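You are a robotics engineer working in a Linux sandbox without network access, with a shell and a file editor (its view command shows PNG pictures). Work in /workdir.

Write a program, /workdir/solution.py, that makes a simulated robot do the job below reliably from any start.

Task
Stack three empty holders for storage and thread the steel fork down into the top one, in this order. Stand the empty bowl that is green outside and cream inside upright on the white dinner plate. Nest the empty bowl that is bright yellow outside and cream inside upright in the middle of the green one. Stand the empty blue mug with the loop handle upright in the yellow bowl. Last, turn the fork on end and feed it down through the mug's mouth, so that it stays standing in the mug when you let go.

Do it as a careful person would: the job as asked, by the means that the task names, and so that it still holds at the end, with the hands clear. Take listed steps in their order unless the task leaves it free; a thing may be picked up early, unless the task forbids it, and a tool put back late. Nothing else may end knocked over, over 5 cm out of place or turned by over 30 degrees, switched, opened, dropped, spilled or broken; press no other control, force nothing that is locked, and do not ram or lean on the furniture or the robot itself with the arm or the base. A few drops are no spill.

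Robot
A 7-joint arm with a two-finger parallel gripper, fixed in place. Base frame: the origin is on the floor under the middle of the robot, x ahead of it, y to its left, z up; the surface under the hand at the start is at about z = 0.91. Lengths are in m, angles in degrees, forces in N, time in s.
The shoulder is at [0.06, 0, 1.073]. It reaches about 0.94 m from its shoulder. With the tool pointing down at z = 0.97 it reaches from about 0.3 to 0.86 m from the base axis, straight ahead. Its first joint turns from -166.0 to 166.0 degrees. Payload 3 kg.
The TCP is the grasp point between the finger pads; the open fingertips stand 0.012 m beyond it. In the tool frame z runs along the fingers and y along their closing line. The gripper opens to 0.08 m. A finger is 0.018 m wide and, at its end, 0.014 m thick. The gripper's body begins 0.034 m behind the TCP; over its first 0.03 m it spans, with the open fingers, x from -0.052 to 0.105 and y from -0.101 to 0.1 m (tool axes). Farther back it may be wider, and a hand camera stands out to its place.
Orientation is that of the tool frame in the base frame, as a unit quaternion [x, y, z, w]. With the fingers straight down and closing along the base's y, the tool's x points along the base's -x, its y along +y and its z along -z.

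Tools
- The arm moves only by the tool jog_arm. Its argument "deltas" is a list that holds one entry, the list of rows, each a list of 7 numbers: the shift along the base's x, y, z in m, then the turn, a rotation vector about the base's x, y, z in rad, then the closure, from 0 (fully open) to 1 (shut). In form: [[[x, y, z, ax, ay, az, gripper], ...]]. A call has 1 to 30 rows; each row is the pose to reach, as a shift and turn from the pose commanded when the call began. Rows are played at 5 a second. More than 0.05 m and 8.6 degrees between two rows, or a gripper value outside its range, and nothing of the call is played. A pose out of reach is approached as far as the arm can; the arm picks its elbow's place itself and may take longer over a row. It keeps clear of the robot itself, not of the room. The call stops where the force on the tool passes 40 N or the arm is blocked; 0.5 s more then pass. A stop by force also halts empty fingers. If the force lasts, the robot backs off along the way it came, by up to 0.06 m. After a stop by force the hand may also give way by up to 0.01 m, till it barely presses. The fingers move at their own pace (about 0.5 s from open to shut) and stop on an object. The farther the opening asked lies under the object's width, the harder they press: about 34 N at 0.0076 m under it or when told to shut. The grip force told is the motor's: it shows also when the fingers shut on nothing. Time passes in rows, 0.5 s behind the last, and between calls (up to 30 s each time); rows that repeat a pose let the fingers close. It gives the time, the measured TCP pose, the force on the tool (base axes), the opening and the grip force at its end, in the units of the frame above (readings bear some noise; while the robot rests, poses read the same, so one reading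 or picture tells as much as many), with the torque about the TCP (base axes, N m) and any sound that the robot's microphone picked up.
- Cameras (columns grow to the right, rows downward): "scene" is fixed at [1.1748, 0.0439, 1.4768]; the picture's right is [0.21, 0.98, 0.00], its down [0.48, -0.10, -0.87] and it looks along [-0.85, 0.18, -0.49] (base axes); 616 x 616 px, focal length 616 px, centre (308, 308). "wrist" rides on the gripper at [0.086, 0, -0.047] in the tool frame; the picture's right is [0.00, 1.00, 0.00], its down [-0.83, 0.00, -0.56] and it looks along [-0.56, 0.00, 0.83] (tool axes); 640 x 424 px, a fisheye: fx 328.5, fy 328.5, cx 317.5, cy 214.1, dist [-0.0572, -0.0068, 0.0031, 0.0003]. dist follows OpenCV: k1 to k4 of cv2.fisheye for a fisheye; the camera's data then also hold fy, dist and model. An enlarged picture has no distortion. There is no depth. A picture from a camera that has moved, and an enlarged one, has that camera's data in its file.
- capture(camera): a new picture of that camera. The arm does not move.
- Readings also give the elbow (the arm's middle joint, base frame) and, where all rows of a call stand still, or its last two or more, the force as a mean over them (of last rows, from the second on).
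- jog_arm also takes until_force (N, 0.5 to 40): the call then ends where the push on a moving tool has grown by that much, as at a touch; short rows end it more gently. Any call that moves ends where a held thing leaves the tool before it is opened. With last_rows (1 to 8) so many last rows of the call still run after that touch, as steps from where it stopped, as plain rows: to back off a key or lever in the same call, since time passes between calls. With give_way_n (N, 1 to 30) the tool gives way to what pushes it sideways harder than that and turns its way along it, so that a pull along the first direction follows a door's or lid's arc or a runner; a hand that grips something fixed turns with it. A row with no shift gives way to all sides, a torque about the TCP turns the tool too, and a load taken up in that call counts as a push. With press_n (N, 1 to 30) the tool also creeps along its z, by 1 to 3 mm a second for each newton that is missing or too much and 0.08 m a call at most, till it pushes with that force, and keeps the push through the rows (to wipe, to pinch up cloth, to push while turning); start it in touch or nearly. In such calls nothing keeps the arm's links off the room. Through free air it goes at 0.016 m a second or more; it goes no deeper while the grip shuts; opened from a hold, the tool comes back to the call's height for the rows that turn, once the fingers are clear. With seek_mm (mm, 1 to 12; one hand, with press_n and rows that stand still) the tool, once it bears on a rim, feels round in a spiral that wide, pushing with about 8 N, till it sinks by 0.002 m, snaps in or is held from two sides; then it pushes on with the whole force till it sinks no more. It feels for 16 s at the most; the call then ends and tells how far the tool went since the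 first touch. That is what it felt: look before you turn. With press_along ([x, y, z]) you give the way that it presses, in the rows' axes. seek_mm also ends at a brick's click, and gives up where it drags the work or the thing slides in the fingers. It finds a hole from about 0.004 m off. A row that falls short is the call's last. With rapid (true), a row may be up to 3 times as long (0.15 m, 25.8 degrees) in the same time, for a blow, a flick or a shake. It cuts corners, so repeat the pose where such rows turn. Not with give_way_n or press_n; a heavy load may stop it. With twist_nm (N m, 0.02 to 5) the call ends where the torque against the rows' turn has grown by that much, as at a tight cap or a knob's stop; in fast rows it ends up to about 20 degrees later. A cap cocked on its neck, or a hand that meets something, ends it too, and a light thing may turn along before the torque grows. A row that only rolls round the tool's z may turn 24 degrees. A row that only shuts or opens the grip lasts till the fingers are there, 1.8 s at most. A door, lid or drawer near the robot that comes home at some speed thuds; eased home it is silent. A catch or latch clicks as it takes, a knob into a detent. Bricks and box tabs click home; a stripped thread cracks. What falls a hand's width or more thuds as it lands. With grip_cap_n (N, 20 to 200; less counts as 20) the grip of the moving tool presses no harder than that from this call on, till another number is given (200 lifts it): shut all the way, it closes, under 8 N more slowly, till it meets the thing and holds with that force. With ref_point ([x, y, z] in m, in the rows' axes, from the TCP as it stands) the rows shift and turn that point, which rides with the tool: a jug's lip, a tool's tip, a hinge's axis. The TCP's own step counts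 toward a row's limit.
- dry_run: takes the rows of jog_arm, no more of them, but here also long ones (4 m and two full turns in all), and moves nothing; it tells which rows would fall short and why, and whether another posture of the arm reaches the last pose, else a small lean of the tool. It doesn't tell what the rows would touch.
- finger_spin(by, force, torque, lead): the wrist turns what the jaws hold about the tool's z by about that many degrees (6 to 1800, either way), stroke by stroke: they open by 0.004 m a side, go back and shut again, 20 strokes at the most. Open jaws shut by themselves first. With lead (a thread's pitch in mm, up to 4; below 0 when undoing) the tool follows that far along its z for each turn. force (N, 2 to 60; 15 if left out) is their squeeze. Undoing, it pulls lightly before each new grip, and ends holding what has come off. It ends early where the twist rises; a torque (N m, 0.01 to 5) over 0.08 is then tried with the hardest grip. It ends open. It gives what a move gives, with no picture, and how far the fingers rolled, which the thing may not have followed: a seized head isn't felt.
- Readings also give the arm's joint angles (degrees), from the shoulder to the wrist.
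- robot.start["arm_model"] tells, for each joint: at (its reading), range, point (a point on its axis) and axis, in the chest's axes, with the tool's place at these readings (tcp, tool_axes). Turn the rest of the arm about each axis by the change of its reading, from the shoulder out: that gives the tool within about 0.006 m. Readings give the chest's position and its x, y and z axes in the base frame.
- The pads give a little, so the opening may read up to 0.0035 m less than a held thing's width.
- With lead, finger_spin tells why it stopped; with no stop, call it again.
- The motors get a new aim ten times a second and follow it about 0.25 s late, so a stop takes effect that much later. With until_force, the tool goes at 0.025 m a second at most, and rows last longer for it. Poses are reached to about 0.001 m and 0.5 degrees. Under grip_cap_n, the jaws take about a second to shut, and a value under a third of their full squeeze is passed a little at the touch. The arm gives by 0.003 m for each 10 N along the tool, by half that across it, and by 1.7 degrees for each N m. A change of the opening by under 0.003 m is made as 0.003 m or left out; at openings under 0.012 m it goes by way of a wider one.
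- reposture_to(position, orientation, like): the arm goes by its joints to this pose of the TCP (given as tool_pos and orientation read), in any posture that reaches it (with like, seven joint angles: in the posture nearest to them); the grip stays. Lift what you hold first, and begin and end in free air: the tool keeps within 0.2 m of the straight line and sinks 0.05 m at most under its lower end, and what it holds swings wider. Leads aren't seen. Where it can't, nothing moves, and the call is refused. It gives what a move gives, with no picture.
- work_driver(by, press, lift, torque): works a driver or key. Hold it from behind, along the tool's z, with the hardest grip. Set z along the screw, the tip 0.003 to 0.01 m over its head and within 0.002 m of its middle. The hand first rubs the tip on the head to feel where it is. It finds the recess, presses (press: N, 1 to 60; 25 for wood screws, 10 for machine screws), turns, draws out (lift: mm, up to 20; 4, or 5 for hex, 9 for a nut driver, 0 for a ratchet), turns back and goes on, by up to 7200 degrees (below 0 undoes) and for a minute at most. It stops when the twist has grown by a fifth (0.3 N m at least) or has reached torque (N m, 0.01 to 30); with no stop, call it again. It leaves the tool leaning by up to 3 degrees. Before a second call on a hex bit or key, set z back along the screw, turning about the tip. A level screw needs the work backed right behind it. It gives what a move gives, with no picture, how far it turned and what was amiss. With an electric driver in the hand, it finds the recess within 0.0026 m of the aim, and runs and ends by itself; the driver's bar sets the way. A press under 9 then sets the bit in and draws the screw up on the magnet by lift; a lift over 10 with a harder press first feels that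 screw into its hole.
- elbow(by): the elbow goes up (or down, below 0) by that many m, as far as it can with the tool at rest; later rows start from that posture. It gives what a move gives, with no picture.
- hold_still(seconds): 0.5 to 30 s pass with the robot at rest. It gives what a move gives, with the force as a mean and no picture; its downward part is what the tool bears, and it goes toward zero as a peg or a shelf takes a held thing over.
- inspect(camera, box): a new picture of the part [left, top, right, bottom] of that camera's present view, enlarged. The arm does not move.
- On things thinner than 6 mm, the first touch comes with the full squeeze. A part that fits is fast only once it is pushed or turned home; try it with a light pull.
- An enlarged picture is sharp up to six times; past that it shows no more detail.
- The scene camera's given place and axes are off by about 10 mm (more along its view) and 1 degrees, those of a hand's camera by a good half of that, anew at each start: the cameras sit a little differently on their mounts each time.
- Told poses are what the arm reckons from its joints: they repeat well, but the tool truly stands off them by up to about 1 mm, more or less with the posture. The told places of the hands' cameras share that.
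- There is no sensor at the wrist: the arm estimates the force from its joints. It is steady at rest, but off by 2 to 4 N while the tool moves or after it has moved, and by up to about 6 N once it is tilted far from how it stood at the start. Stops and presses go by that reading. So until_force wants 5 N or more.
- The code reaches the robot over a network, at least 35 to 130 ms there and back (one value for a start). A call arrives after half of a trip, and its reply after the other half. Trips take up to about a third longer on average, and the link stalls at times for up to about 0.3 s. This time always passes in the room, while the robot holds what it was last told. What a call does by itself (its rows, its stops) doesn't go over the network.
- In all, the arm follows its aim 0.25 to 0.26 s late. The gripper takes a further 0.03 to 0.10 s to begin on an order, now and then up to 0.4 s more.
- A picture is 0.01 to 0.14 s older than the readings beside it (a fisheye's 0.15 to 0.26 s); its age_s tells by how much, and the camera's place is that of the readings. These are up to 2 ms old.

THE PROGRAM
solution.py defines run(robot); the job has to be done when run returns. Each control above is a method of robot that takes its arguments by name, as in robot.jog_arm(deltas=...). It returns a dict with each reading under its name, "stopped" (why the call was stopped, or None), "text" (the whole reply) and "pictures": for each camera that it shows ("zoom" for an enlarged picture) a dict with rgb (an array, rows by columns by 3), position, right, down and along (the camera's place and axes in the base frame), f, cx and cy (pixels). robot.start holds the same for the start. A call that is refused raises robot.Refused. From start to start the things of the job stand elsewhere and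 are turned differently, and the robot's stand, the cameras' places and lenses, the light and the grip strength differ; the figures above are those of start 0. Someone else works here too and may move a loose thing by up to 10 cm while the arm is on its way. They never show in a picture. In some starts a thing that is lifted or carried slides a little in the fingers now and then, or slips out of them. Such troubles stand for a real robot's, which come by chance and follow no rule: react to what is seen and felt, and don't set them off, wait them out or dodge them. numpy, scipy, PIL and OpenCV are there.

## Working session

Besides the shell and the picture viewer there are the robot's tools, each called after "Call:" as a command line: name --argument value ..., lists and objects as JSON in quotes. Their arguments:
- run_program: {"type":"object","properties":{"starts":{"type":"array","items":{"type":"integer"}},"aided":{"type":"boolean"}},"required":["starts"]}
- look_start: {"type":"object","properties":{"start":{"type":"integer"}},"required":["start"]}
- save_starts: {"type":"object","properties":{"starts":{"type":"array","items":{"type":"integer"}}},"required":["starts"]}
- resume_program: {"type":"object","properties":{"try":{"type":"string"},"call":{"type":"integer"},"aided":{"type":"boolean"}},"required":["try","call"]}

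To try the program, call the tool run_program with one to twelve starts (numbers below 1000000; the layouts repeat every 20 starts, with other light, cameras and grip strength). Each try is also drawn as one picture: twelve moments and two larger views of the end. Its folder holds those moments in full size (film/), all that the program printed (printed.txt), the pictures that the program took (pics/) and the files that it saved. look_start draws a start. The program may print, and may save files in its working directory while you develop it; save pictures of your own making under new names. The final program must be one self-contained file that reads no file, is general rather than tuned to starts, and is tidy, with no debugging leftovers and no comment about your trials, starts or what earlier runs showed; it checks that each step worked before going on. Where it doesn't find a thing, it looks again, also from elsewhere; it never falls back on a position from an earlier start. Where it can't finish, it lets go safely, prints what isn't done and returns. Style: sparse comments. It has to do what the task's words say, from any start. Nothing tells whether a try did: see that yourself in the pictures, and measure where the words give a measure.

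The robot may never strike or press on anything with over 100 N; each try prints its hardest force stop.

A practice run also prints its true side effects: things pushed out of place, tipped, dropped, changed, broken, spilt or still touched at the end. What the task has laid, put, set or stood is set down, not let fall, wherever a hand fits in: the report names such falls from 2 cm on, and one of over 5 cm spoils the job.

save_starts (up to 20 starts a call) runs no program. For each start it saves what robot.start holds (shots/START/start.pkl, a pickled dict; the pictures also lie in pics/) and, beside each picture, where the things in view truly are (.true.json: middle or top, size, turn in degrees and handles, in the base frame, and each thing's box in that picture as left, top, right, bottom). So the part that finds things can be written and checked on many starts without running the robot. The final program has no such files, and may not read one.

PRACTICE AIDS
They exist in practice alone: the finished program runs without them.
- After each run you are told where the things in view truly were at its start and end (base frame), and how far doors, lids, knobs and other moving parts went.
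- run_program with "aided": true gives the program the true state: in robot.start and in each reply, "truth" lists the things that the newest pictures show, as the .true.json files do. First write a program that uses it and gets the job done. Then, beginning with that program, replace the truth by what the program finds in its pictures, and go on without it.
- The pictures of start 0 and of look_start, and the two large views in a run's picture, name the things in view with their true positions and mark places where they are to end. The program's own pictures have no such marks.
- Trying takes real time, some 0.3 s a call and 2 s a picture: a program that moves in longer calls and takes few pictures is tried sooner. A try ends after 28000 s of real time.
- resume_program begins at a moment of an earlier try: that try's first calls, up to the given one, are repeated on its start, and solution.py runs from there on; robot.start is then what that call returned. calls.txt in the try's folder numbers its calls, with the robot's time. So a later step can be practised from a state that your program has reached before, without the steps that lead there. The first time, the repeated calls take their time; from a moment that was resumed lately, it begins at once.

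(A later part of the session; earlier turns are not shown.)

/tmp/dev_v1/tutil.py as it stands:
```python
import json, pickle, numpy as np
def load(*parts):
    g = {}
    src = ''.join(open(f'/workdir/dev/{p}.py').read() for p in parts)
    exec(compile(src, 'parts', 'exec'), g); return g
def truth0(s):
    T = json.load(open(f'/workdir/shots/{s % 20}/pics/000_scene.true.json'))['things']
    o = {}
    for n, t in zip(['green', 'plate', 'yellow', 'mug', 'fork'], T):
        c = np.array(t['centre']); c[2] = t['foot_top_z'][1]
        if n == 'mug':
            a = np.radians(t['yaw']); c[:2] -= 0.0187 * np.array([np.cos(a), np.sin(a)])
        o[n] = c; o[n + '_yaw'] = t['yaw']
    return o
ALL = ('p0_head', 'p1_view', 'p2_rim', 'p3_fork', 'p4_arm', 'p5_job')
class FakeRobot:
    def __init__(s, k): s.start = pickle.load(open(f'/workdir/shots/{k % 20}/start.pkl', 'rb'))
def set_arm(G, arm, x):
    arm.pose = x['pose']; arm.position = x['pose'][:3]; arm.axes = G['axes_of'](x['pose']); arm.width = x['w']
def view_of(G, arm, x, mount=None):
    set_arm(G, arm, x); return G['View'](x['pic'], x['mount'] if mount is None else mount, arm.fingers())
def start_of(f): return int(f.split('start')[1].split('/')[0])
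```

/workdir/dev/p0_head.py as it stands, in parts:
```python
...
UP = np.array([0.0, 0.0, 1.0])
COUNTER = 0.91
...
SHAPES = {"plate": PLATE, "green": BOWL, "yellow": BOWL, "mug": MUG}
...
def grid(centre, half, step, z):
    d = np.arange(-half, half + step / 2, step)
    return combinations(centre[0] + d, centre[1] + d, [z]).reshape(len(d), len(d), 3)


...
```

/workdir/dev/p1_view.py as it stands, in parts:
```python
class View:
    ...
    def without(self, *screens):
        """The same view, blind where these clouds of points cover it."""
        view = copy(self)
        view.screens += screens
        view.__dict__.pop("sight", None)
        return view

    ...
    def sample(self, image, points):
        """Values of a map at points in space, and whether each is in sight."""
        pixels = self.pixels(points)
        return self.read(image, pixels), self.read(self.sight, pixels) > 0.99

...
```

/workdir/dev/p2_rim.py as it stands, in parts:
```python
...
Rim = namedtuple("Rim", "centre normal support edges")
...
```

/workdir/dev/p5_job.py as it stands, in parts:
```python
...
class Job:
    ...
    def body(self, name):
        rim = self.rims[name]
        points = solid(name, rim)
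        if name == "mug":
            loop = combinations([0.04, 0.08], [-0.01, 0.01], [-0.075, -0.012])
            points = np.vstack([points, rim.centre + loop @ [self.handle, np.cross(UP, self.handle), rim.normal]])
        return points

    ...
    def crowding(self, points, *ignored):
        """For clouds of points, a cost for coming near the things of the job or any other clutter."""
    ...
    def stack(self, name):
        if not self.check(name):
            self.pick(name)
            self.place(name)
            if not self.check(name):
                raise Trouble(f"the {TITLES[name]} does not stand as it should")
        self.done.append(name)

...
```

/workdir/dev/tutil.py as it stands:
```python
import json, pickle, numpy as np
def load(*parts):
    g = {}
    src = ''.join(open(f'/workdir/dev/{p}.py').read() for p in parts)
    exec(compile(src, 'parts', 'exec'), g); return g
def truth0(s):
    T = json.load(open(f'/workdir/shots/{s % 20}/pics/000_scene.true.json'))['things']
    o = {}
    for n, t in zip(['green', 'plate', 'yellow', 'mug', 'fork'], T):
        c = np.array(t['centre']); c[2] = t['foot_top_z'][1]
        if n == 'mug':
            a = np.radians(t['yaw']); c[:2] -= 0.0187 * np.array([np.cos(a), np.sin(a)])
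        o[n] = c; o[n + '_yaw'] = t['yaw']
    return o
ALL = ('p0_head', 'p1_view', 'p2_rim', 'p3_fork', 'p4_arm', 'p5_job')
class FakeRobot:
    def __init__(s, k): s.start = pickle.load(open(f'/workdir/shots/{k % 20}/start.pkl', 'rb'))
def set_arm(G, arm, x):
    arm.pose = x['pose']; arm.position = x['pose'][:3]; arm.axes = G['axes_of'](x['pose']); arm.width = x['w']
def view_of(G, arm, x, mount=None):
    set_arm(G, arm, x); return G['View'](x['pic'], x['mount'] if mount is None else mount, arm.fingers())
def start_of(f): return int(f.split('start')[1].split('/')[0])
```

Call:
run_program --starts '[2,3,4,7,9,10,11,12]' --aided true

```text
start 2: the program crashed; ended at 166 s after 79 calls; force stops 0; side effects: mug is still touched; picture: runs/021_start2/film.png
truly, at the start (base frame, m): cereal bowl middle [0.361, 0.632, 0.944], turned -133.0 degrees; dinner plate middle [0.457, 0.303, 0.922], turned -43.0 degrees; cereal bowl middle [0.627, 0.097, 0.944], turned 4.0 degrees; mug middle [0.18, 0.545, 0.957], turned 133.0 degrees; fork middle [0.173, 0.774, 0.921], turned -32.0 degrees
truly, at the end (base frame, m): cereal bowl middle [0.46, 0.304, 0.95], turned 138.0 degrees; dinner plate middle [0.457, 0.303, 0.922], turned -43.0 degrees; cereal bowl middle [0.461, 0.304, 0.975], turned -28.0 degrees; mug middle [0.125, 0.536, 0.958], turned 133.0 degrees; fork middle [0.173, 0.774, 0.921], turned -32.0 degrees; cheese bowl middle [0.311, 0.82, 0.946], turned -45.0 degrees
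Trying again: the mug is no longer where it was
cpu 35
Traceback (most recent call last):
  File "solution.py", line 1290, in run
    with contextlib.redirect_stdout(buf): _run(_Robot(robot))
                                          ~~~~^^^^^^^^^^^^^^^
  File "solution.py", line 1187, in run
    job.work()
    ~~~~~~~~^^
  File "solution.py", line 1175, in work
    self.stack(name)
    ~~~~~~~~~~^^^^^^
  File "solution.py", line 1066, in stack
    self.place(name)
    ~~~~~~~~~~^^^^^^
  File "solution.py", line 1020, in place
    high = self.clear_height()
  File "solution.py", line 936, in clear_height
    points = self.hold.origin + OUTLINE @ self.hold.axes.T if self.held == "fork" else solid(self.held, self.hold)
                                                                                       ~~~~~^^^^^^^^^^^^^^^^^^^^^^
  File "solution.py", line 391, in solid
    return np.vstack([circle(rim.centre - depth * rim.normal, rim.normal, radius + margin, RIM_ANGLES[::3])
                      ~~~~~~^^^^^^^^^^^^^^^^^^^^^^^^^^^^^^^^^^^^^^^^^^^^^^^^^^^^^^^^^^^^^^^^^^^^^^^^^^^^^^^
  File "solution.py", line 103, in circle
    return centre + radius * heading(angles) @ tipping(normal).T
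                                               ~~~~~~~^^^^^^^^
  File "solution.py", line 99, in tipping
    return Rotation.from_quat([-normal[1], normal[0], 0, 1 + normal[2]]).as_matrix()
           ~~~~~~~~~~~~~~~~~~^^^^^^^^^^^^^^^^^^^^^^^^^^^^^^^^^^^^^^^^^^^
  File "scipy/spatial/transform/_rotation.pyx", line 1012, in scipy.spatial.transform._rotation.Rotation.from_quat
  File "scipy/spatial/transform/_rotation.pyx", line 870, in scipy.spatial.transform._rotation.Rotation.__init__
ValueError: Found zero norm quaternions in `quat`.

start 3: the program ran to its end; ended at 219 s after 95 calls; force stops 0; side effects: none; picture: runs/021_start3/film.png
truly, at the start (base frame, m): cereal bowl middle [0.661, 0.168, 0.944], turned 21.0 degrees; dinner plate middle [0.552, -0.095, 0.922], turned -90.0 degrees; cereal bowl middle [0.502, -0.359, 0.944], turned -23.0 degrees; mug middle [0.452, 0.135, 0.957], turned 45.0 degrees; fork middle [0.437, 0.369, 0.921], turned -114.0 degrees
truly, at the end (base frame, m): cereal bowl middle [0.558, -0.095, 0.95], turned 58.0 degrees; dinner plate middle [0.552, -0.095, 0.922], turned -90.0 degrees; cereal bowl middle [0.546, -0.091, 0.98], turned -39.0 degrees; mug middle [0.452, 0.135, 0.957], turned 45.0 degrees; fork middle [0.437, 0.369, 0.921], turned -114.0 degrees
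Trying again: the green bowl is no longer where it was; Trying again: the yellow bowl slipped out of the fingers; Not done: yellow bowl, mug, fork (the green bowl can't be fo
cpu 35

start 4: the program crashed; ended at 173 s after 80 calls; force stops 0; side effects: mug is still touched; picture: runs/021_start4/film.png
truly, at the start (base frame, m): cereal bowl middle [0.39, 0.546, 0.944], turned -132.0 degrees; dinner plate middle [0.493, 0.288, 0.922], turned -45.0 degrees; cereal bowl middle [0.622, 0.079, 0.944], turned 137.0 degrees; mug middle [0.205, 0.427, 0.957], turned 91.0 degrees; fork middle [0.059, 0.607, 0.921], turned -107.0 degrees
truly, at the end (base frame, m): dinner plate middle [0.493, 0.288, 0.922], turned -45.0 degrees; mug middle [0.203, 0.429, 0.958], turned 95.0 degrees; fork middle [0.059, 0.607, 0.921], turned -107.0 degrees; cheese bowl middle [0.311, 0.75, 0.946], turned -45.0 degrees
Trying again: the load slipped out of the fingers
cpu 30
Traceback (most recent call last):
  File "solution.py", line 1290, in run
    with contextlib.redirect_stdout(buf): _run(_Robot(robot))
                                          ~~~~^^^^^^^^^^^^^^^
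  File "solution.py", line 1187, in run
    job.work()
    ~~~~~~~~^^
  File "solution.py", line 1175, in work
    self.stack(name)
    ~~~~~~~~~~^^^^^^
  File "solution.py", line 1066, in stack
    self.place(name)
    ~~~~~~~~~~^^^^^^
  File "solution.py", line 1020, in place
    high = self.clear_height()
  File "solution.py", line 936, in clear_height
    points = self.hold.origin + OUTLINE @ self.hold.axes.T if self.held == "fork" else solid(self.held, self.hold)
                                                                                       ~~~~~^^^^^^^^^^^^^^^^^^^^^^
  File "solution.py", line 391, in solid
    return np.vstack([circle(rim.centre - depth * rim.normal, rim.normal, radius + margin, RIM_ANGLES[::3])
                      ~~~~~~^^^^^^^^^^^^^^^^^^^^^^^^^^^^^^^^^^^^^^^^^^^^^^^^^^^^^^^^^^^^^^^^^^^^^^^^^^^^^^^
  File "solution.py", line 103, in circle
    return centre + radius * heading(angles) @ tipping(normal).T
                                               ~~~~~~~^^^^^^^^
  File "solution.py", line 99, in tipping
    return Rotation.from_quat([-normal[1], normal[0], 0, 1 + normal[2]]).as_matrix()
           ~~~~~~~~~~~~~~~~~~^^^^^^^^^^^^^^^^^^^^^^^^^^^^^^^^^^^^^^^^^^^
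  File "scipy/spatial/transform/_rotation.pyx", line 1012, in scipy.spatial.transform._rotation.Rotation.from_quat
  File "scipy/spatial/transform/_rotation.pyx", line 870, in scipy.spatial.transform._rotation.Rotation.__init__
ValueError: Found zero norm quaternions in `quat`.

start 7: the program ran to its end; ended at 254 s after 120 calls; force stops 0; side effects: none; picture: runs/021_start7/film.png
truly, at the start (base frame, m): cereal bowl middle [0.412, 0.53, 0.944], turned -49.0 degrees; dinner plate middle [0.528, 0.252, 0.922], turned -45.0 degrees; cereal bowl middle [0.658, 0.017, 0.944], turned -48.0 degrees; mug middle [0.304, 0.382, 0.957], turned -88.0 degrees; fork middle [0.139, 0.507, 0.921], turned 60.0 degrees
truly, at the end (base frame, m): cereal bowl middle [0.529, 0.255, 0.95], turned -75.0 degrees; dinner plate middle [0.528, 0.252, 0.922], turned -45.0 degrees; cereal bowl middle [0.531, 0.255, 0.975], turned 145.0 degrees; mug middle [0.536, 0.265, 1.001], turned 65.0 degrees; fork middle [0.529, 0.279, 1.04], turned -90.0 degrees

cpu 35

start 9: the program crashed; ended at 157 s after 76 calls; force stops 0; side effects: mug is still touched; picture: runs/021_start9/film.png
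truly, at the start (base frame, m): cereal bowl middle [0.385, 0.561, 0.944], turned 143.0 degrees; dinner plate middle [0.554, 0.387, 0.922], turned -140.0 degrees; cereal bowl middle [0.691, 0.159, 0.944], turned -45.0 degrees; mug middle [0.217, 0.46, 0.957], turned 96.0 degrees; fork middle [0.188, 0.74, 0.921], turned -34.0 degrees
truly, at the end (base frame, m): cereal bowl middle [0.558, 0.388, 0.95], turned 49.0 degrees; dinner plate middle [0.554, 0.387, 0.922], turned -140.0 degrees; cereal bowl middle [0.558, 0.391, 0.975], turned -51.0 degrees; mug middle [0.306, 0.427, 0.958], turned 97.0 degrees; fork middle [0.188, 0.74, 0.921], turned -34.0 degrees; cheese bowl middle [0.346, 0.785, 0.946], turned -45.0 degrees
Trying again: the mug is no longer where it was
cpu 30
Traceback (most recent call last):
  File "solution.py", line 1290, in run
    with contextlib.redirect_stdout(buf): _run(_Robot(robot))
                                          ~~~~^^^^^^^^^^^^^^^
  File "solution.py", line 1187, in run
    job.work()
    ~~~~~~~~^^
  File "solution.py", line 1175, in work
    self.stack(name)
    ~~~~~~~~~~^^^^^^
  File "solution.py", line 1066, in stack
    self.place(name)
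    ~~~~~~~~~~^^^^^^
  File "solution.py", line 1020, in place
    high = self.clear_height()
  File "solution.py", line 936, in clear_height
    points = self.hold.origin + OUTLINE @ self.hold.axes.T if self.held == "fork" else solid(self.held, self.hold)
                                                                                       ~~~~~^^^^^^^^^^^^^^^^^^^^^^
  File "solution.py", line 391, in solid
    return np.vstack([circle(rim.centre - depth * rim.normal, rim.normal, radius + margin, RIM_ANGLES[::3])
                      ~~~~~~^^^^^^^^^^^^^^^^^^^^^^^^^^^^^^^^^^^^^^^^^^^^^^^^^^^^^^^^^^^^^^^^^^^^^^^^^^^^^^^
  File "solution.py", line 103, in circle
    return centre + radius * heading(angles) @ tipping(normal).T
                                               ~~~~~~~^^^^^^^^
  File "solution.py", line 99, in tipping
    return Rotation.from_quat([-normal[1], normal[0], 0, 1 + normal[2]]).as_matrix()
           ~~~~~~~~~~~~~~~~~~^^^^^^^^^^^^^^^^^^^^^^^^^^^^^^^^^^^^^^^^^^^
  File "scipy/spatial/transform/_rotation.pyx", line 1012, in scipy.spatial.transform._rotation.Rotation.from_quat
  File "scipy/spatial/transform/_rotation.pyx", line 870, in scipy.spatial.transform._rotation.Rotation.__init__
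ValueError: Found zero norm quaternions in `quat`.

start 10: the program ran to its end; ended at 456 s after 215 calls; force stops 0; side effects: none; picture: runs/021_start10/film.png
truly, at the start (base frame, m): cereal bowl middle [0.41, 0.543, 0.944], turned 144.0 degrees; dinner plate middle [0.539, 0.265, 0.922], turned 136.0 degrees; cereal bowl middle [0.72, 0.068, 0.944], turned 8.0 degrees; mug middle [0.248, 0.412, 0.957], turned -148.0 degrees; fork middle [0.128, 0.565, 0.921], turned 29.0 degrees
truly, at the end (base frame, m): cereal bowl middle [0.54, 0.266, 0.95], turned 91.0 degrees; dinner plate middle [0.539, 0.265, 0.922], turned 136.0 degrees; cereal bowl middle [0.537, 0.266, 0.975], turned 61.0 degrees; mug middle [0.525, 0.264, 1.002], turned -167.0 degrees; fork middle [0.519, 0.254, 1.042], turned 31.0 degrees; ramekin middle [0.817, 0.287, 0.939], turned -45.0 degrees
truly, parts that move: top worktop unit drawer slides from 0 (shut) to 475 (open) mm: 0 at the start, 0 to 0 on the way, 0 at the end; left pan cupboard door turns from 0 (shut) to 108 (open) degrees: 0 at the start, 0 to 0 on the way, 0 at the end; second worktop unit drawer slides from 0 (shut) to 475 (open) mm: 0 at the start, 0 to 0 on the way, 0 at the end
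Trying again: the load slipped out of the fingers; Trying again: the fork does not stand in the mug; Trying again: the fork is no longer where it was
cpu 56

start 11: the program ran to its end; ended at 356 s after 169 calls; force stops 0; side effects: none; picture: runs/021_start11/film.png
truly, at the start (base frame, m): cereal bowl middle [0.306, 0.54, 0.944], turned 49.0 degrees; dinner plate middle [0.458, 0.323, 0.922], turned -45.0 degrees; cereal bowl middle [0.612, 0.007, 0.944], turned 44.0 degrees; mug middle [0.203, 0.399, 0.957], turned -168.0 degrees; fork middle [0.073, 0.609, 0.921], turned 32.0 degrees
truly, at the end (base frame, m): cereal bowl middle [0.46, 0.323, 0.95], turned 141.0 degrees; dinner plate middle [0.458, 0.323, 0.922], turned -45.0 degrees; cereal bowl middle [0.459, 0.323, 0.975], turned -98.0 degrees; mug middle [0.471, 0.327, 1.001], turned 15.0 degrees; fork middle [0.47, 0.346, 1.04], turned -123.0 degrees
Trying again: the load slipped out of the fingers; Trying again: the fork does not stand in the mug; Not done: fork (the fork can't be found on the counter)
cpu 52

start 12: the program ran to its end; ended at 310 s after 146 calls; force stops 1, the hardest at 40 N; side effects: none; picture: runs/021_start12/film.png
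truly, at the start (base frame, m): cereal bowl middle [0.407, 0.494, 0.944], turned -52.0 degrees; dinner plate middle [0.528, 0.252, 0.922], turned -45.0 degrees; cereal bowl middle [0.694, -0.022, 0.944], turned -87.0 degrees; mug middle [0.26, 0.357, 0.957], turned 19.0 degrees; fork middle [0.158, 0.472, 0.921], turned 60.0 degrees
truly, at the end (base frame, m): cereal bowl middle [0.528, 0.255, 0.95], turned -60.0 degrees; dinner plate middle [0.528, 0.252, 0.922], turned -45.0 degrees; cereal bowl middle [0.528, 0.254, 0.975], turned -89.0 degrees; mug middle [0.541, 0.253, 1.001], turned -10.0 degrees; fork middle [0.549, 0.262, 1.043], turned -159.0 degrees
truly, parts that move: left pan cupboard door turns from 0 (shut) to 108 (open) degrees: 0 at the start, 0 to 0 on the way, 0 at the end
Trying again: the fingers missed the fork
cpu 37
```

```bash
cd /workdir; for s in 3 4; do echo "=== $s"; cut -c1-190 runs/021_start$s/trace.txt | tail -n +2; done; for s in 10 11 12; do echo "=== $s"; grep -n -E '^ +[!?~]|Trying|raised|cost|standing|fork|glance' runs/021_start$s/trace.txt | cut -c1-190 | tail -n +2 | cut -d: -f2-; done
```

```text
=== 3
 15   52.0 check False w 0.08 yaw 180  green sup 1.00 tilt 0/0 e [-1. -0.  0.] |
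      ~ green moved [ 0.059 -0.029  0.   ] tilt 0
 19   63.7 pick raised Trouble('the green bowl is no longer where it was')
Trying again: the green bowl is no longer where it was
 21   66.5 put_back  w 0.0363 yaw 55 
 23   68.8 check False w 0.0363 yaw 60  green sup 1.00 tilt 0/0 e [-0.  1.  0.] |
      cost 0.81 extra 0.78
 30   81.5 pick  w 0.0034 yaw 90  green sup 0.92 tilt 0/1 e [-1.  0. -1.] |
      cost 1.16 extra 1.11
 33   88.8 aim True w 0.0034 yaw 156  green sup 0.92 tilt 2/2 e [-1. -0. -6.] | plate sup 0.93 tilt 0/0 e [-1.  1.  1.] |
 38   96.7 lower True w 0.0032 yaw 157  green sup 0.92 tilt 2/2 e [-1. -0. -6.] | plate sup 0.93 tilt 0/0 e [-1.  1.  1.] |
 43  103.7 check True w 0.0202 yaw 150  green sup 1.00 tilt 0/0 e [-1.  0.  0.] |
 45  107.9 check False w 0.0202 yaw 180  yellow sup 1.00 tilt 0/0 e [-2.  1.  0.] |
      cost 1.08 extra 1.01
 52  121.8 pick  w 0.0044 yaw 124  yellow sup 0.92 tilt 0/1 e [-2. -0.  0.] |
      cost 0.75 extra 0.59
 55  128.7 aim True w 0.0034 yaw 73  yellow sup 0.92 tilt 3/4 e [ 0. -2.  5.] | green sup 1.00 tilt 0/0 e [-1.  1.  0.] |
      ! call 58 stop stopped in row 4: the held thing left the tool; the commanded pose is now the measured one at [0.4807, -0.0596, 1.0446] F [-1.5, 0.0, 0.6] w 0.0
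 58  132.4 lower raised Trouble('the yellow bowl slipped out of the fingers')
Trying again: the yellow bowl slipped out of the fingers
 61  136.6 put_back  w 0.0199 yaw 71 
      ~ green moved [ 0.006 -0.002  0.   ] tilt 0
      ~ yellow moved [ 0.008 -0.007 -0.01 ] tilt 12
      ? call 70 short at [-0.078  0.513  1.265 63.499 -1.044 -0.163] goal [-0.146  0.505  1.268 70.     0.     0.   ] joints [153.  -7. -45.  96.  -6.  88.  46.] row 12 (row 12: the arm woul
 93  216.7 check raised Lost("the green bowl can't be found standing upright")
 95  219.2 put_back  w 0.0199 yaw -76 
Not done: yellow bowl, mug, fork (the green bowl can't be found standing upright)
=== 4
 15   55.7 check False w 0.08 yaw 180  green sup 1.00 tilt 0/0 e [ 1. -0.  0.] |
 22   71.1 pick  w 0.0044 yaw 123  green sup 0.88 tilt 0/1 e [ 1.  0. -1.] |
      ! call 23 stop stopped in row 5: the held thing left the tool; the commanded pose is now the measured one at [0.3849, 0.4778, 1.0454] F [-0.4, 1.8, -2.3] w 0.0
Trying again: the load slipped out of the fingers
 26   78.0 put_back  w 0.02 yaw 124 
      ~ green moved [-0.002 -0.012 -0.001] tilt 0
 28   80.2 check False w 0.02 yaw 120  green sup 1.00 tilt 0/0 e [0. 0. 0.] |
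 35   93.1 pick  w 0.0039 yaw 156  green sup 0.78 tilt 0/1 e [-1.  0. -1.] |
      cost 1.06 extra 0.86
 39  104.1 aim True w 0.0032 yaw -7  green sup 0.78 tilt 2/2 e [ 3.  2. -4.] | plate sup 1.00 tilt 0/0 e [1. 2. 1.] |
 44  112.3 lower True w 0.0032 yaw -7  green sup 0.78 tilt 0/3 e [ 2.  2. -4.] | plate sup 1.00 tilt 0/0 e [1. 2. 1.] |
 49  119.3 check True w 0.0202 yaw 0  green sup 1.00 tilt 0/0 e [0. 0. 0.] |
 51  122.9 check False w 0.0202 yaw 29  yellow sup 1.00 tilt 0/0 e [ 1. -0.  0.] |
      cost 1.02 extra 0.95
 58  137.1 pick  w 0.0032 yaw 90  yellow sup 1.00 tilt 0/1 e [ 1. -1. -1.] |
      cost 0.96 extra 0.86
 61  143.0 aim True w 0.0032 yaw 107  yellow sup 1.00 tilt 0/2 e [ 1. -1. -3.] | green sup 1.00 tilt 0/0 e [-1. -0.  0.] |
 66  150.2 lower True w 0.0032 yaw 107  yellow sup 1.00 tilt 0/2 e [ 1. -1. -2.] | green sup 1.00 tilt 0/1 e [ 0. -0. -1.] |
 71  156.7 check True w 0.0203 yaw 105  yellow sup 1.00 tilt 0/0 e [-1. -0.  0.] |
 73  160.7 check False w 0.0203 yaw 75  mug sup 1.00 tilt 0/0 e [0. 1. 1.] h 1 |
      cost 1.03 extra 1.00
 80  172.5 pick  w 0.006 yaw 42  mug sup 1.00 tilt 0/1 e [ 1.  1. -0.] h -3 |
=== 10
      cost 0.83 extra 0.76
      cost 0.86 extra 0.85
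 80  157.8 glance [0.57  0.27  1.048] w 0.0198 yaw 150 
 82  163.5 seek_fork  w 0.0198 yaw 101  fork sc 0.67 e [ 2.  4. -0.] yaw 0 tilt 0/0 |
      cost 0.98 extra 0.95
 82  163.5 plan_fork ([1.0, 25.0, 0.0, -0.064], 0.98) w 0.0198 yaw 101 
 82  163.5 plan_fork ([1.0, 0.0, 11.0, -0.005], 0.35) w 0.0198 yaw 101 
 89  179.9 pick_fork  w 0.0066 yaw 131  fork sc 0.69 hold [ 5.  0. 19.] ang -0.1 e [0. 5. 1.] yaw 0 tilt 0/0 |
      cost 1.09 extra 0.99
 96  199.9 fetch_fork  w 0.0195 yaw 55 
      ~ fork moved [ 0.141 -0.011  0.   ] tilt 0
 98  202.6 seek_fork  w 0.0195 yaw 57  fork sc 0.66 e [ 2. -1. -0.] yaw -0 tilt 0/0 |
 98  202.6 plan_fork ([1.0, 30.0, 0.0, -0.058], 0.46) w 0.0195 yaw 57 
105  217.6 pick_fork  w 0.0096 yaw 51  fork sc 0.66 hold [42.  0. 43.] ang 30.0 e [ 3. -2. -0.] yaw 0 tilt 0/0 |
106  217.6 check_fork  w 0.0096 yaw 51  fork sc 0.62 hold [43.  1. 43.] ang 30.0 e [ 2. -2.  1.] yaw 0 tilt 0/0 |
      ! call 107 stop stopped in row 12: the held thing left the tool; the commanded pose is now the measured on at [0.2407, 0.6042, 1.1339] F [0.1, -0.5, 0.8] w 0.0
107  220.9 stand_fork raised Trouble('the load slipped out of the fingers')
Trying again: the load slipped out of the fingers
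113  229.1 glance [0.57  0.27  1.048] w 0.0201 yaw 90 
120  245.4 fork_stands False w 0.0201 yaw -14  mug sup 1.00 tilt 0/2 e [-1. -1. -2.] h -1 | yellow sup 0.70 tilt 0/0 e [0. 0. 0.] |
122  249.7 seek_fork  w 0.0201 yaw -57  fork sc 0.62 e [ 4. -1. -0.] yaw 0 tilt 0/0 |
      cost 0.81 extra 0.68
122  249.7 plan_fork ([1.0, 30.0, 0.0, -0.058], 0.81) w 0.0201 yaw -57 
129  269.0 pick_fork  w 0.0096 yaw 51  fork sc 0.63 hold [42. -0. 43.] ang 30.0 e [ 2. -1. -0.] yaw -0 tilt 0/0 |
130  269.0 check_fork  w 0.0096 yaw 51  fork sc 0.63 hold [41.  0. 44.] ang 30.0 e [ 2. -1. -1.] yaw 0 tilt 0/0 |
132  272.6 check_fork  w 0.0096 yaw 51  fork sc 0.75 hold [40.  1. 43.] ang 30.0 e [ 2. -0. -1.] yaw 0 tilt 0/0 |
135  280.1 check_fork  w 0.0096 yaw 180  fork sc 0.67 hold [40.  2. 43.] ang 30.0 e [ 2. -1.  2.] yaw 2 tilt 70/70 |
136  280.1 glance [0.57  0.27  1.048] w 0.0096 yaw 180 
142  292.8 stand_fork  w 0.0205 yaw 180 
      ~ fork moved [ 0.01   0.004 -0.127] tilt 60
      standing score 0.30
149  307.6 fork_stands False w 0.0205 yaw -16  mug sup 0.97 tilt 0/1 e [ 1. -2. -2.] h -1 | yellow sup 0.70 tilt 0/0 e [0. 0. 0.] |
Trying again: the fork does not stand in the mug
154  311.4 glance [0.57  0.27  1.048] w 0.0205 yaw -15 
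      standing score 0.30
161  329.2 fork_stands False w 0.0205 yaw -102  mug sup 0.98 tilt 0/1 e [ 0. -2. -2.] h -1 | yellow sup 0.73 tilt 0/0 e [ 1. -0.  0.] |
199  420.2 seek_fork  w 0.0205 yaw 17  fork sc 0.64 e [-659.  472. -121.] yaw -79 tilt 0/60 |
      cost 104.41 extra 0.46
199  420.2 plan_fork ([1.0, 25.0, 0.0, -0.064], 104.41) w 0.0205 yaw 17 
199  420.2 plan_fork ([1.0, 0.0, 0.0, 0.0], 0.05) w 0.0205 yaw 17 
202  428.9 pick_fork raised Trouble('the fork is no longer where it was')
202  428.9 fetch_fork raised Trouble('the fork is no longer where it was')
Trying again: the fork is no longer where it was
208  439.7 glance [0.57  0.27  1.048] w 0.0323 yaw 105 
      standing score 0.64
215  455.9 fork_stands True w 0.0323 yaw 0  mug sup 0.97 tilt 0/1 e [ 1. -2. -2.] h -1 | yellow sup 0.85 tilt 0/0 e [0. 0. 0.] |
=== 11
      cost 0.87 extra 0.87
      cost 0.92 extra 0.57
      cost 0.97 extra 0.97
      ! call 46 stop stopped in row 5: the held thing left the tool; the commanded pose is now the measured one at [0.6467, 0.0667, 1.041] F [-2.5, 0.2, -0.6] w 0.0
Trying again: the load slipped out of the fingers
      cost 0.98 extra 0.98
 98  197.7 glance [0.48  0.33  1.048] w 0.0198 yaw -30 
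100  202.8 seek_fork  w 0.0198 yaw -72  fork sc 0.73 e [ 3.  4. -0.] yaw -0 tilt 0/0 |
      cost 0.73 extra 0.50
100  202.8 plan_fork ([1.0, 25.0, 0.0, -0.064], 0.73) w 0.0198 yaw -72 
108  225.5 pick_fork  w 0.0097 yaw 123  fork sc 0.74 hold [51. -0. 42.] ang 25.1 e [ 4.  2. -0.] yaw -0 tilt 0/0 |
109  225.5 check_fork  w 0.0097 yaw 123  fork sc 0.66 hold [53.  0. 43.] ang 25.1 e [ 5.  4. -0.] yaw 1 tilt 0/0 |
111  229.1 check_fork  w 0.0097 yaw 123  fork sc 0.75 hold [49.  1. 41.] ang 24.6 e [1. 1. 2.] yaw 0 tilt 1/1 |
114  239.2 check_fork  w 0.0097 yaw 13  fork sc 0.71 hold [47.  1. 44.] ang 28.6 e [-4. -3.  4.] yaw 2 tilt 74/77 |
115  239.2 glance [0.48  0.33  1.048] w 0.0097 yaw 13 
121  252.3 stand_fork  w 0.0198 yaw 16 
      ~ fork moved [-0.01  -0.018 -0.13 ] tilt 57
      standing score 0.62
123  255.6 fork_stands False w 0.0198 yaw 14  mug sup 0.98 tilt 9/5 e [-0.  4.  6.] h 1 | yellow sup 0.85 tilt 0/0 e [0. 1. 0.] |
Trying again: the fork does not stand in the mug
128  259.6 glance [0.48  0.33  1.048] w 0.0198 yaw 15 
      standing score 0.63
130  261.7 fork_stands False w 0.0198 yaw 14  mug sup 0.99 tilt 9/5 e [-0.  4.  6.] h 1 | yellow sup 0.89 tilt 0/0 e [1. 1. 0.] |
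167  352.9 seek_fork raised Lost("the fork can't be found on the counter")
Not done: fork (the fork can't be found on the counter)
=== 12
      cost 1.18 extra 1.05
      cost 0.81 extra 0.71
 82  168.5 glance [0.65  0.22  1.048] w 0.0196 yaw 135 
 84  173.8 seek_fork  w 0.0196 yaw 86  fork sc 0.72 e [ 2. -1. -0.] yaw 0 tilt 0/0 |
      cost 2.55 extra 2.04
 84  173.8 plan_fork ([1.0, 25.0, 0.0, -0.064], 2.55) w 0.0196 yaw 86 
      cost 0.67 extra 0.58
 84  173.8 plan_fork ([1.0, 0.0, 0.0, 0.0], 0.67) w 0.0196 yaw 86 
 91  192.3 pick_fork raised Blocked('the fingers missed the fork')
 91  192.3 fetch_fork raised Blocked('the fingers missed the fork')
Trying again: the fingers missed the fork
      ~ fork moved [ 0.095 -0.001  0.   ] tilt 0
 97  201.2 glance [0.65  0.22  1.048] w 0.0199 yaw 180 
      standing score 0.39
      standing score 0.36
      standing score 0.28
104  214.2 fork_stands False w 0.0199 yaw -14  mug sup 1.00 tilt 5/3 e [ 0. -3.  4.] h 2 | yellow sup 0.97 tilt 0/0 e [ 1. -1.  0.] |
106  219.1 seek_fork  w 0.0199 yaw -57  fork sc 0.65 e [ 3. -0. -0.] yaw -1 tilt 0/0 |
      cost 2.17 extra 1.63
106  219.1 plan_fork ([1.0, 30.0, 0.0, -0.058], 2.17) w 0.0199 yaw -57 
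      cost 0.74 extra 0.48
106  219.1 plan_fork ([1.0, 15.0, 0.0, 0.0], 0.74) w 0.0199 yaw -57 
      ! call 112 stop stopped in row 6: the force on the tool passed its limit at 40 N (the readings are from af at [0.2538, 0.4699, 0.9245] F [-2.4, -0.4, 0.1] w 0.0319
114  243.0 pick_fork  w 0.0065 yaw 181  fork sc 0.74 hold [-4. -0. 15.] ang 15.2 e [ 4.  1. -0.] yaw -0 tilt 0/0 |
      cost 2.14 extra 2.01
122  265.0 fetch_fork  w 0.0206 yaw 57 
124  266.8 seek_fork  w 0.0206 yaw 57  fork sc 0.73 e [ 2. -2. -0.] yaw -0 tilt 0/0 |
124  266.8 plan_fork ([1.0, 30.0, 0.0, -0.058], 0.41) w 0.0206 yaw 57 
131  282.0 pick_fork  w 0.0092 yaw 54  fork sc 0.65 hold [42.  0. 43.] ang 29.8 e [  8. -10.  -0.] yaw 0 tilt 0/0 |
132  282.0 check_fork  w 0.0092 yaw 54  fork sc 0.68 hold [35.  1. 39.] ang 29.8 e [ 4. -3. -0.] yaw 0 tilt 0/0 |
134  285.5 check_fork  w 0.0092 yaw 54  fork sc 0.79 hold [32.  2. 38.] ang 30.8 e [ 1. -1. -2.] yaw 1 tilt 1/0 |
137  293.2 check_fork  w 0.0092 yaw -0  fork sc 0.81 hold [31.  1. 40.] ang 32.8 e [ 0. -1.  1.] yaw 1 tilt 72/69 |
138  293.2 glance [0.65  0.22  1.048] w 0.0092 yaw -0 
144  306.6 stand_fork  w 0.0201 yaw 1 
      ~ fork moved [-0.008 -0.011 -0.131] tilt 63
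      standing score 0.74
146  309.7 fork_stands True w 0.0201 yaw 0  mug sup 0.99 tilt 0/3 e [ 1. -3. -0.] h 2 | yellow sup 0.84 tilt 0/0 e [ 1. -0.  0.] |
```

```bash
cd /workdir; cat > dev/t17.py <<'E'
import sys, glob, time, os; sys.path.insert(0, 'dev')
from tutil import *
G = load(*ALL); globals().update(G)
ims = []
for f in sys.argv[1:]:
    L = pickle.load(open(f + '/log.pkl', 'rb')); j = Job(FakeRobot(start_of(f + '/')))
    S = [x for x in L if 'survey' in x['by']]; y = L[len(S)]
    j.rims = {k: Rim(*v, 0, 0) for k, v in y['rims'].items()}; j.handle = y['handle']
    V = [view_of(G, j.arm, x, y['mount']) for x in S]
    j.views = [v.without(*(j.body(n) for n in j.rims)) for v in V]
    P = grid([0.45, 0.3], 0.65, 0.0035, COUNTER + 0.02)[::-1, ::-1]
    acc = 0; w = 1e-9
    for v in V:
        k = v.sample(v.light, P)[1] / ((P - v.position) ** 2).sum(-1) ** 6
        acc = acc + np.stack([v.sample(v.rgb[..., c].astype(np.float32), P)[0] for c in range(3)], -1) * k[..., None]; w = w + k
    top = (acc / w[..., None]).astype(np.uint8)
    R = [j.crowding((P + (z - P[0, 0, 2]) * UP)[..., None, :], *SHAPES) / 1.1 for z in (0.96, 0.99, 1.02)]
    ims.append(np.vstack([top, (np.stack(R, -1) * 255).clip(0, 255).astype(np.uint8)]))
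cv2.imwrite('/tmp/a.png', np.hstack(ims)[..., ::-1])
E
python dev/t17.py runs/021_start3 runs/021_start4 runs/021_start12 runs/021_start7; python - <<'E'
import pickle,numpy as np,cv2
L=pickle.load(open(f'/workdir/runs/021_start10/log.pkl','rb'))
ims=[e['pic']['rgb'] for e in L if e['n'] in (116,144,146,149,199,215)]
print([e['n'] for e in L if 112<e['n']<162])
ims=(ims+[ims[0]*0]*6)[:6]
cv2.imwrite('/tmp/b.png',cv2.resize(np.vstack([np.hstack(ims[:3]),np.hstack(ims[3:])]),None,fx=.75,fy=.75,interpolation=cv2.INTER_AREA)[...,::-1])
E
```

```text
[115, 117, 120, 122, 125, 130, 132, 135, 144, 146, 149, 153, 156, 158, 161]
```

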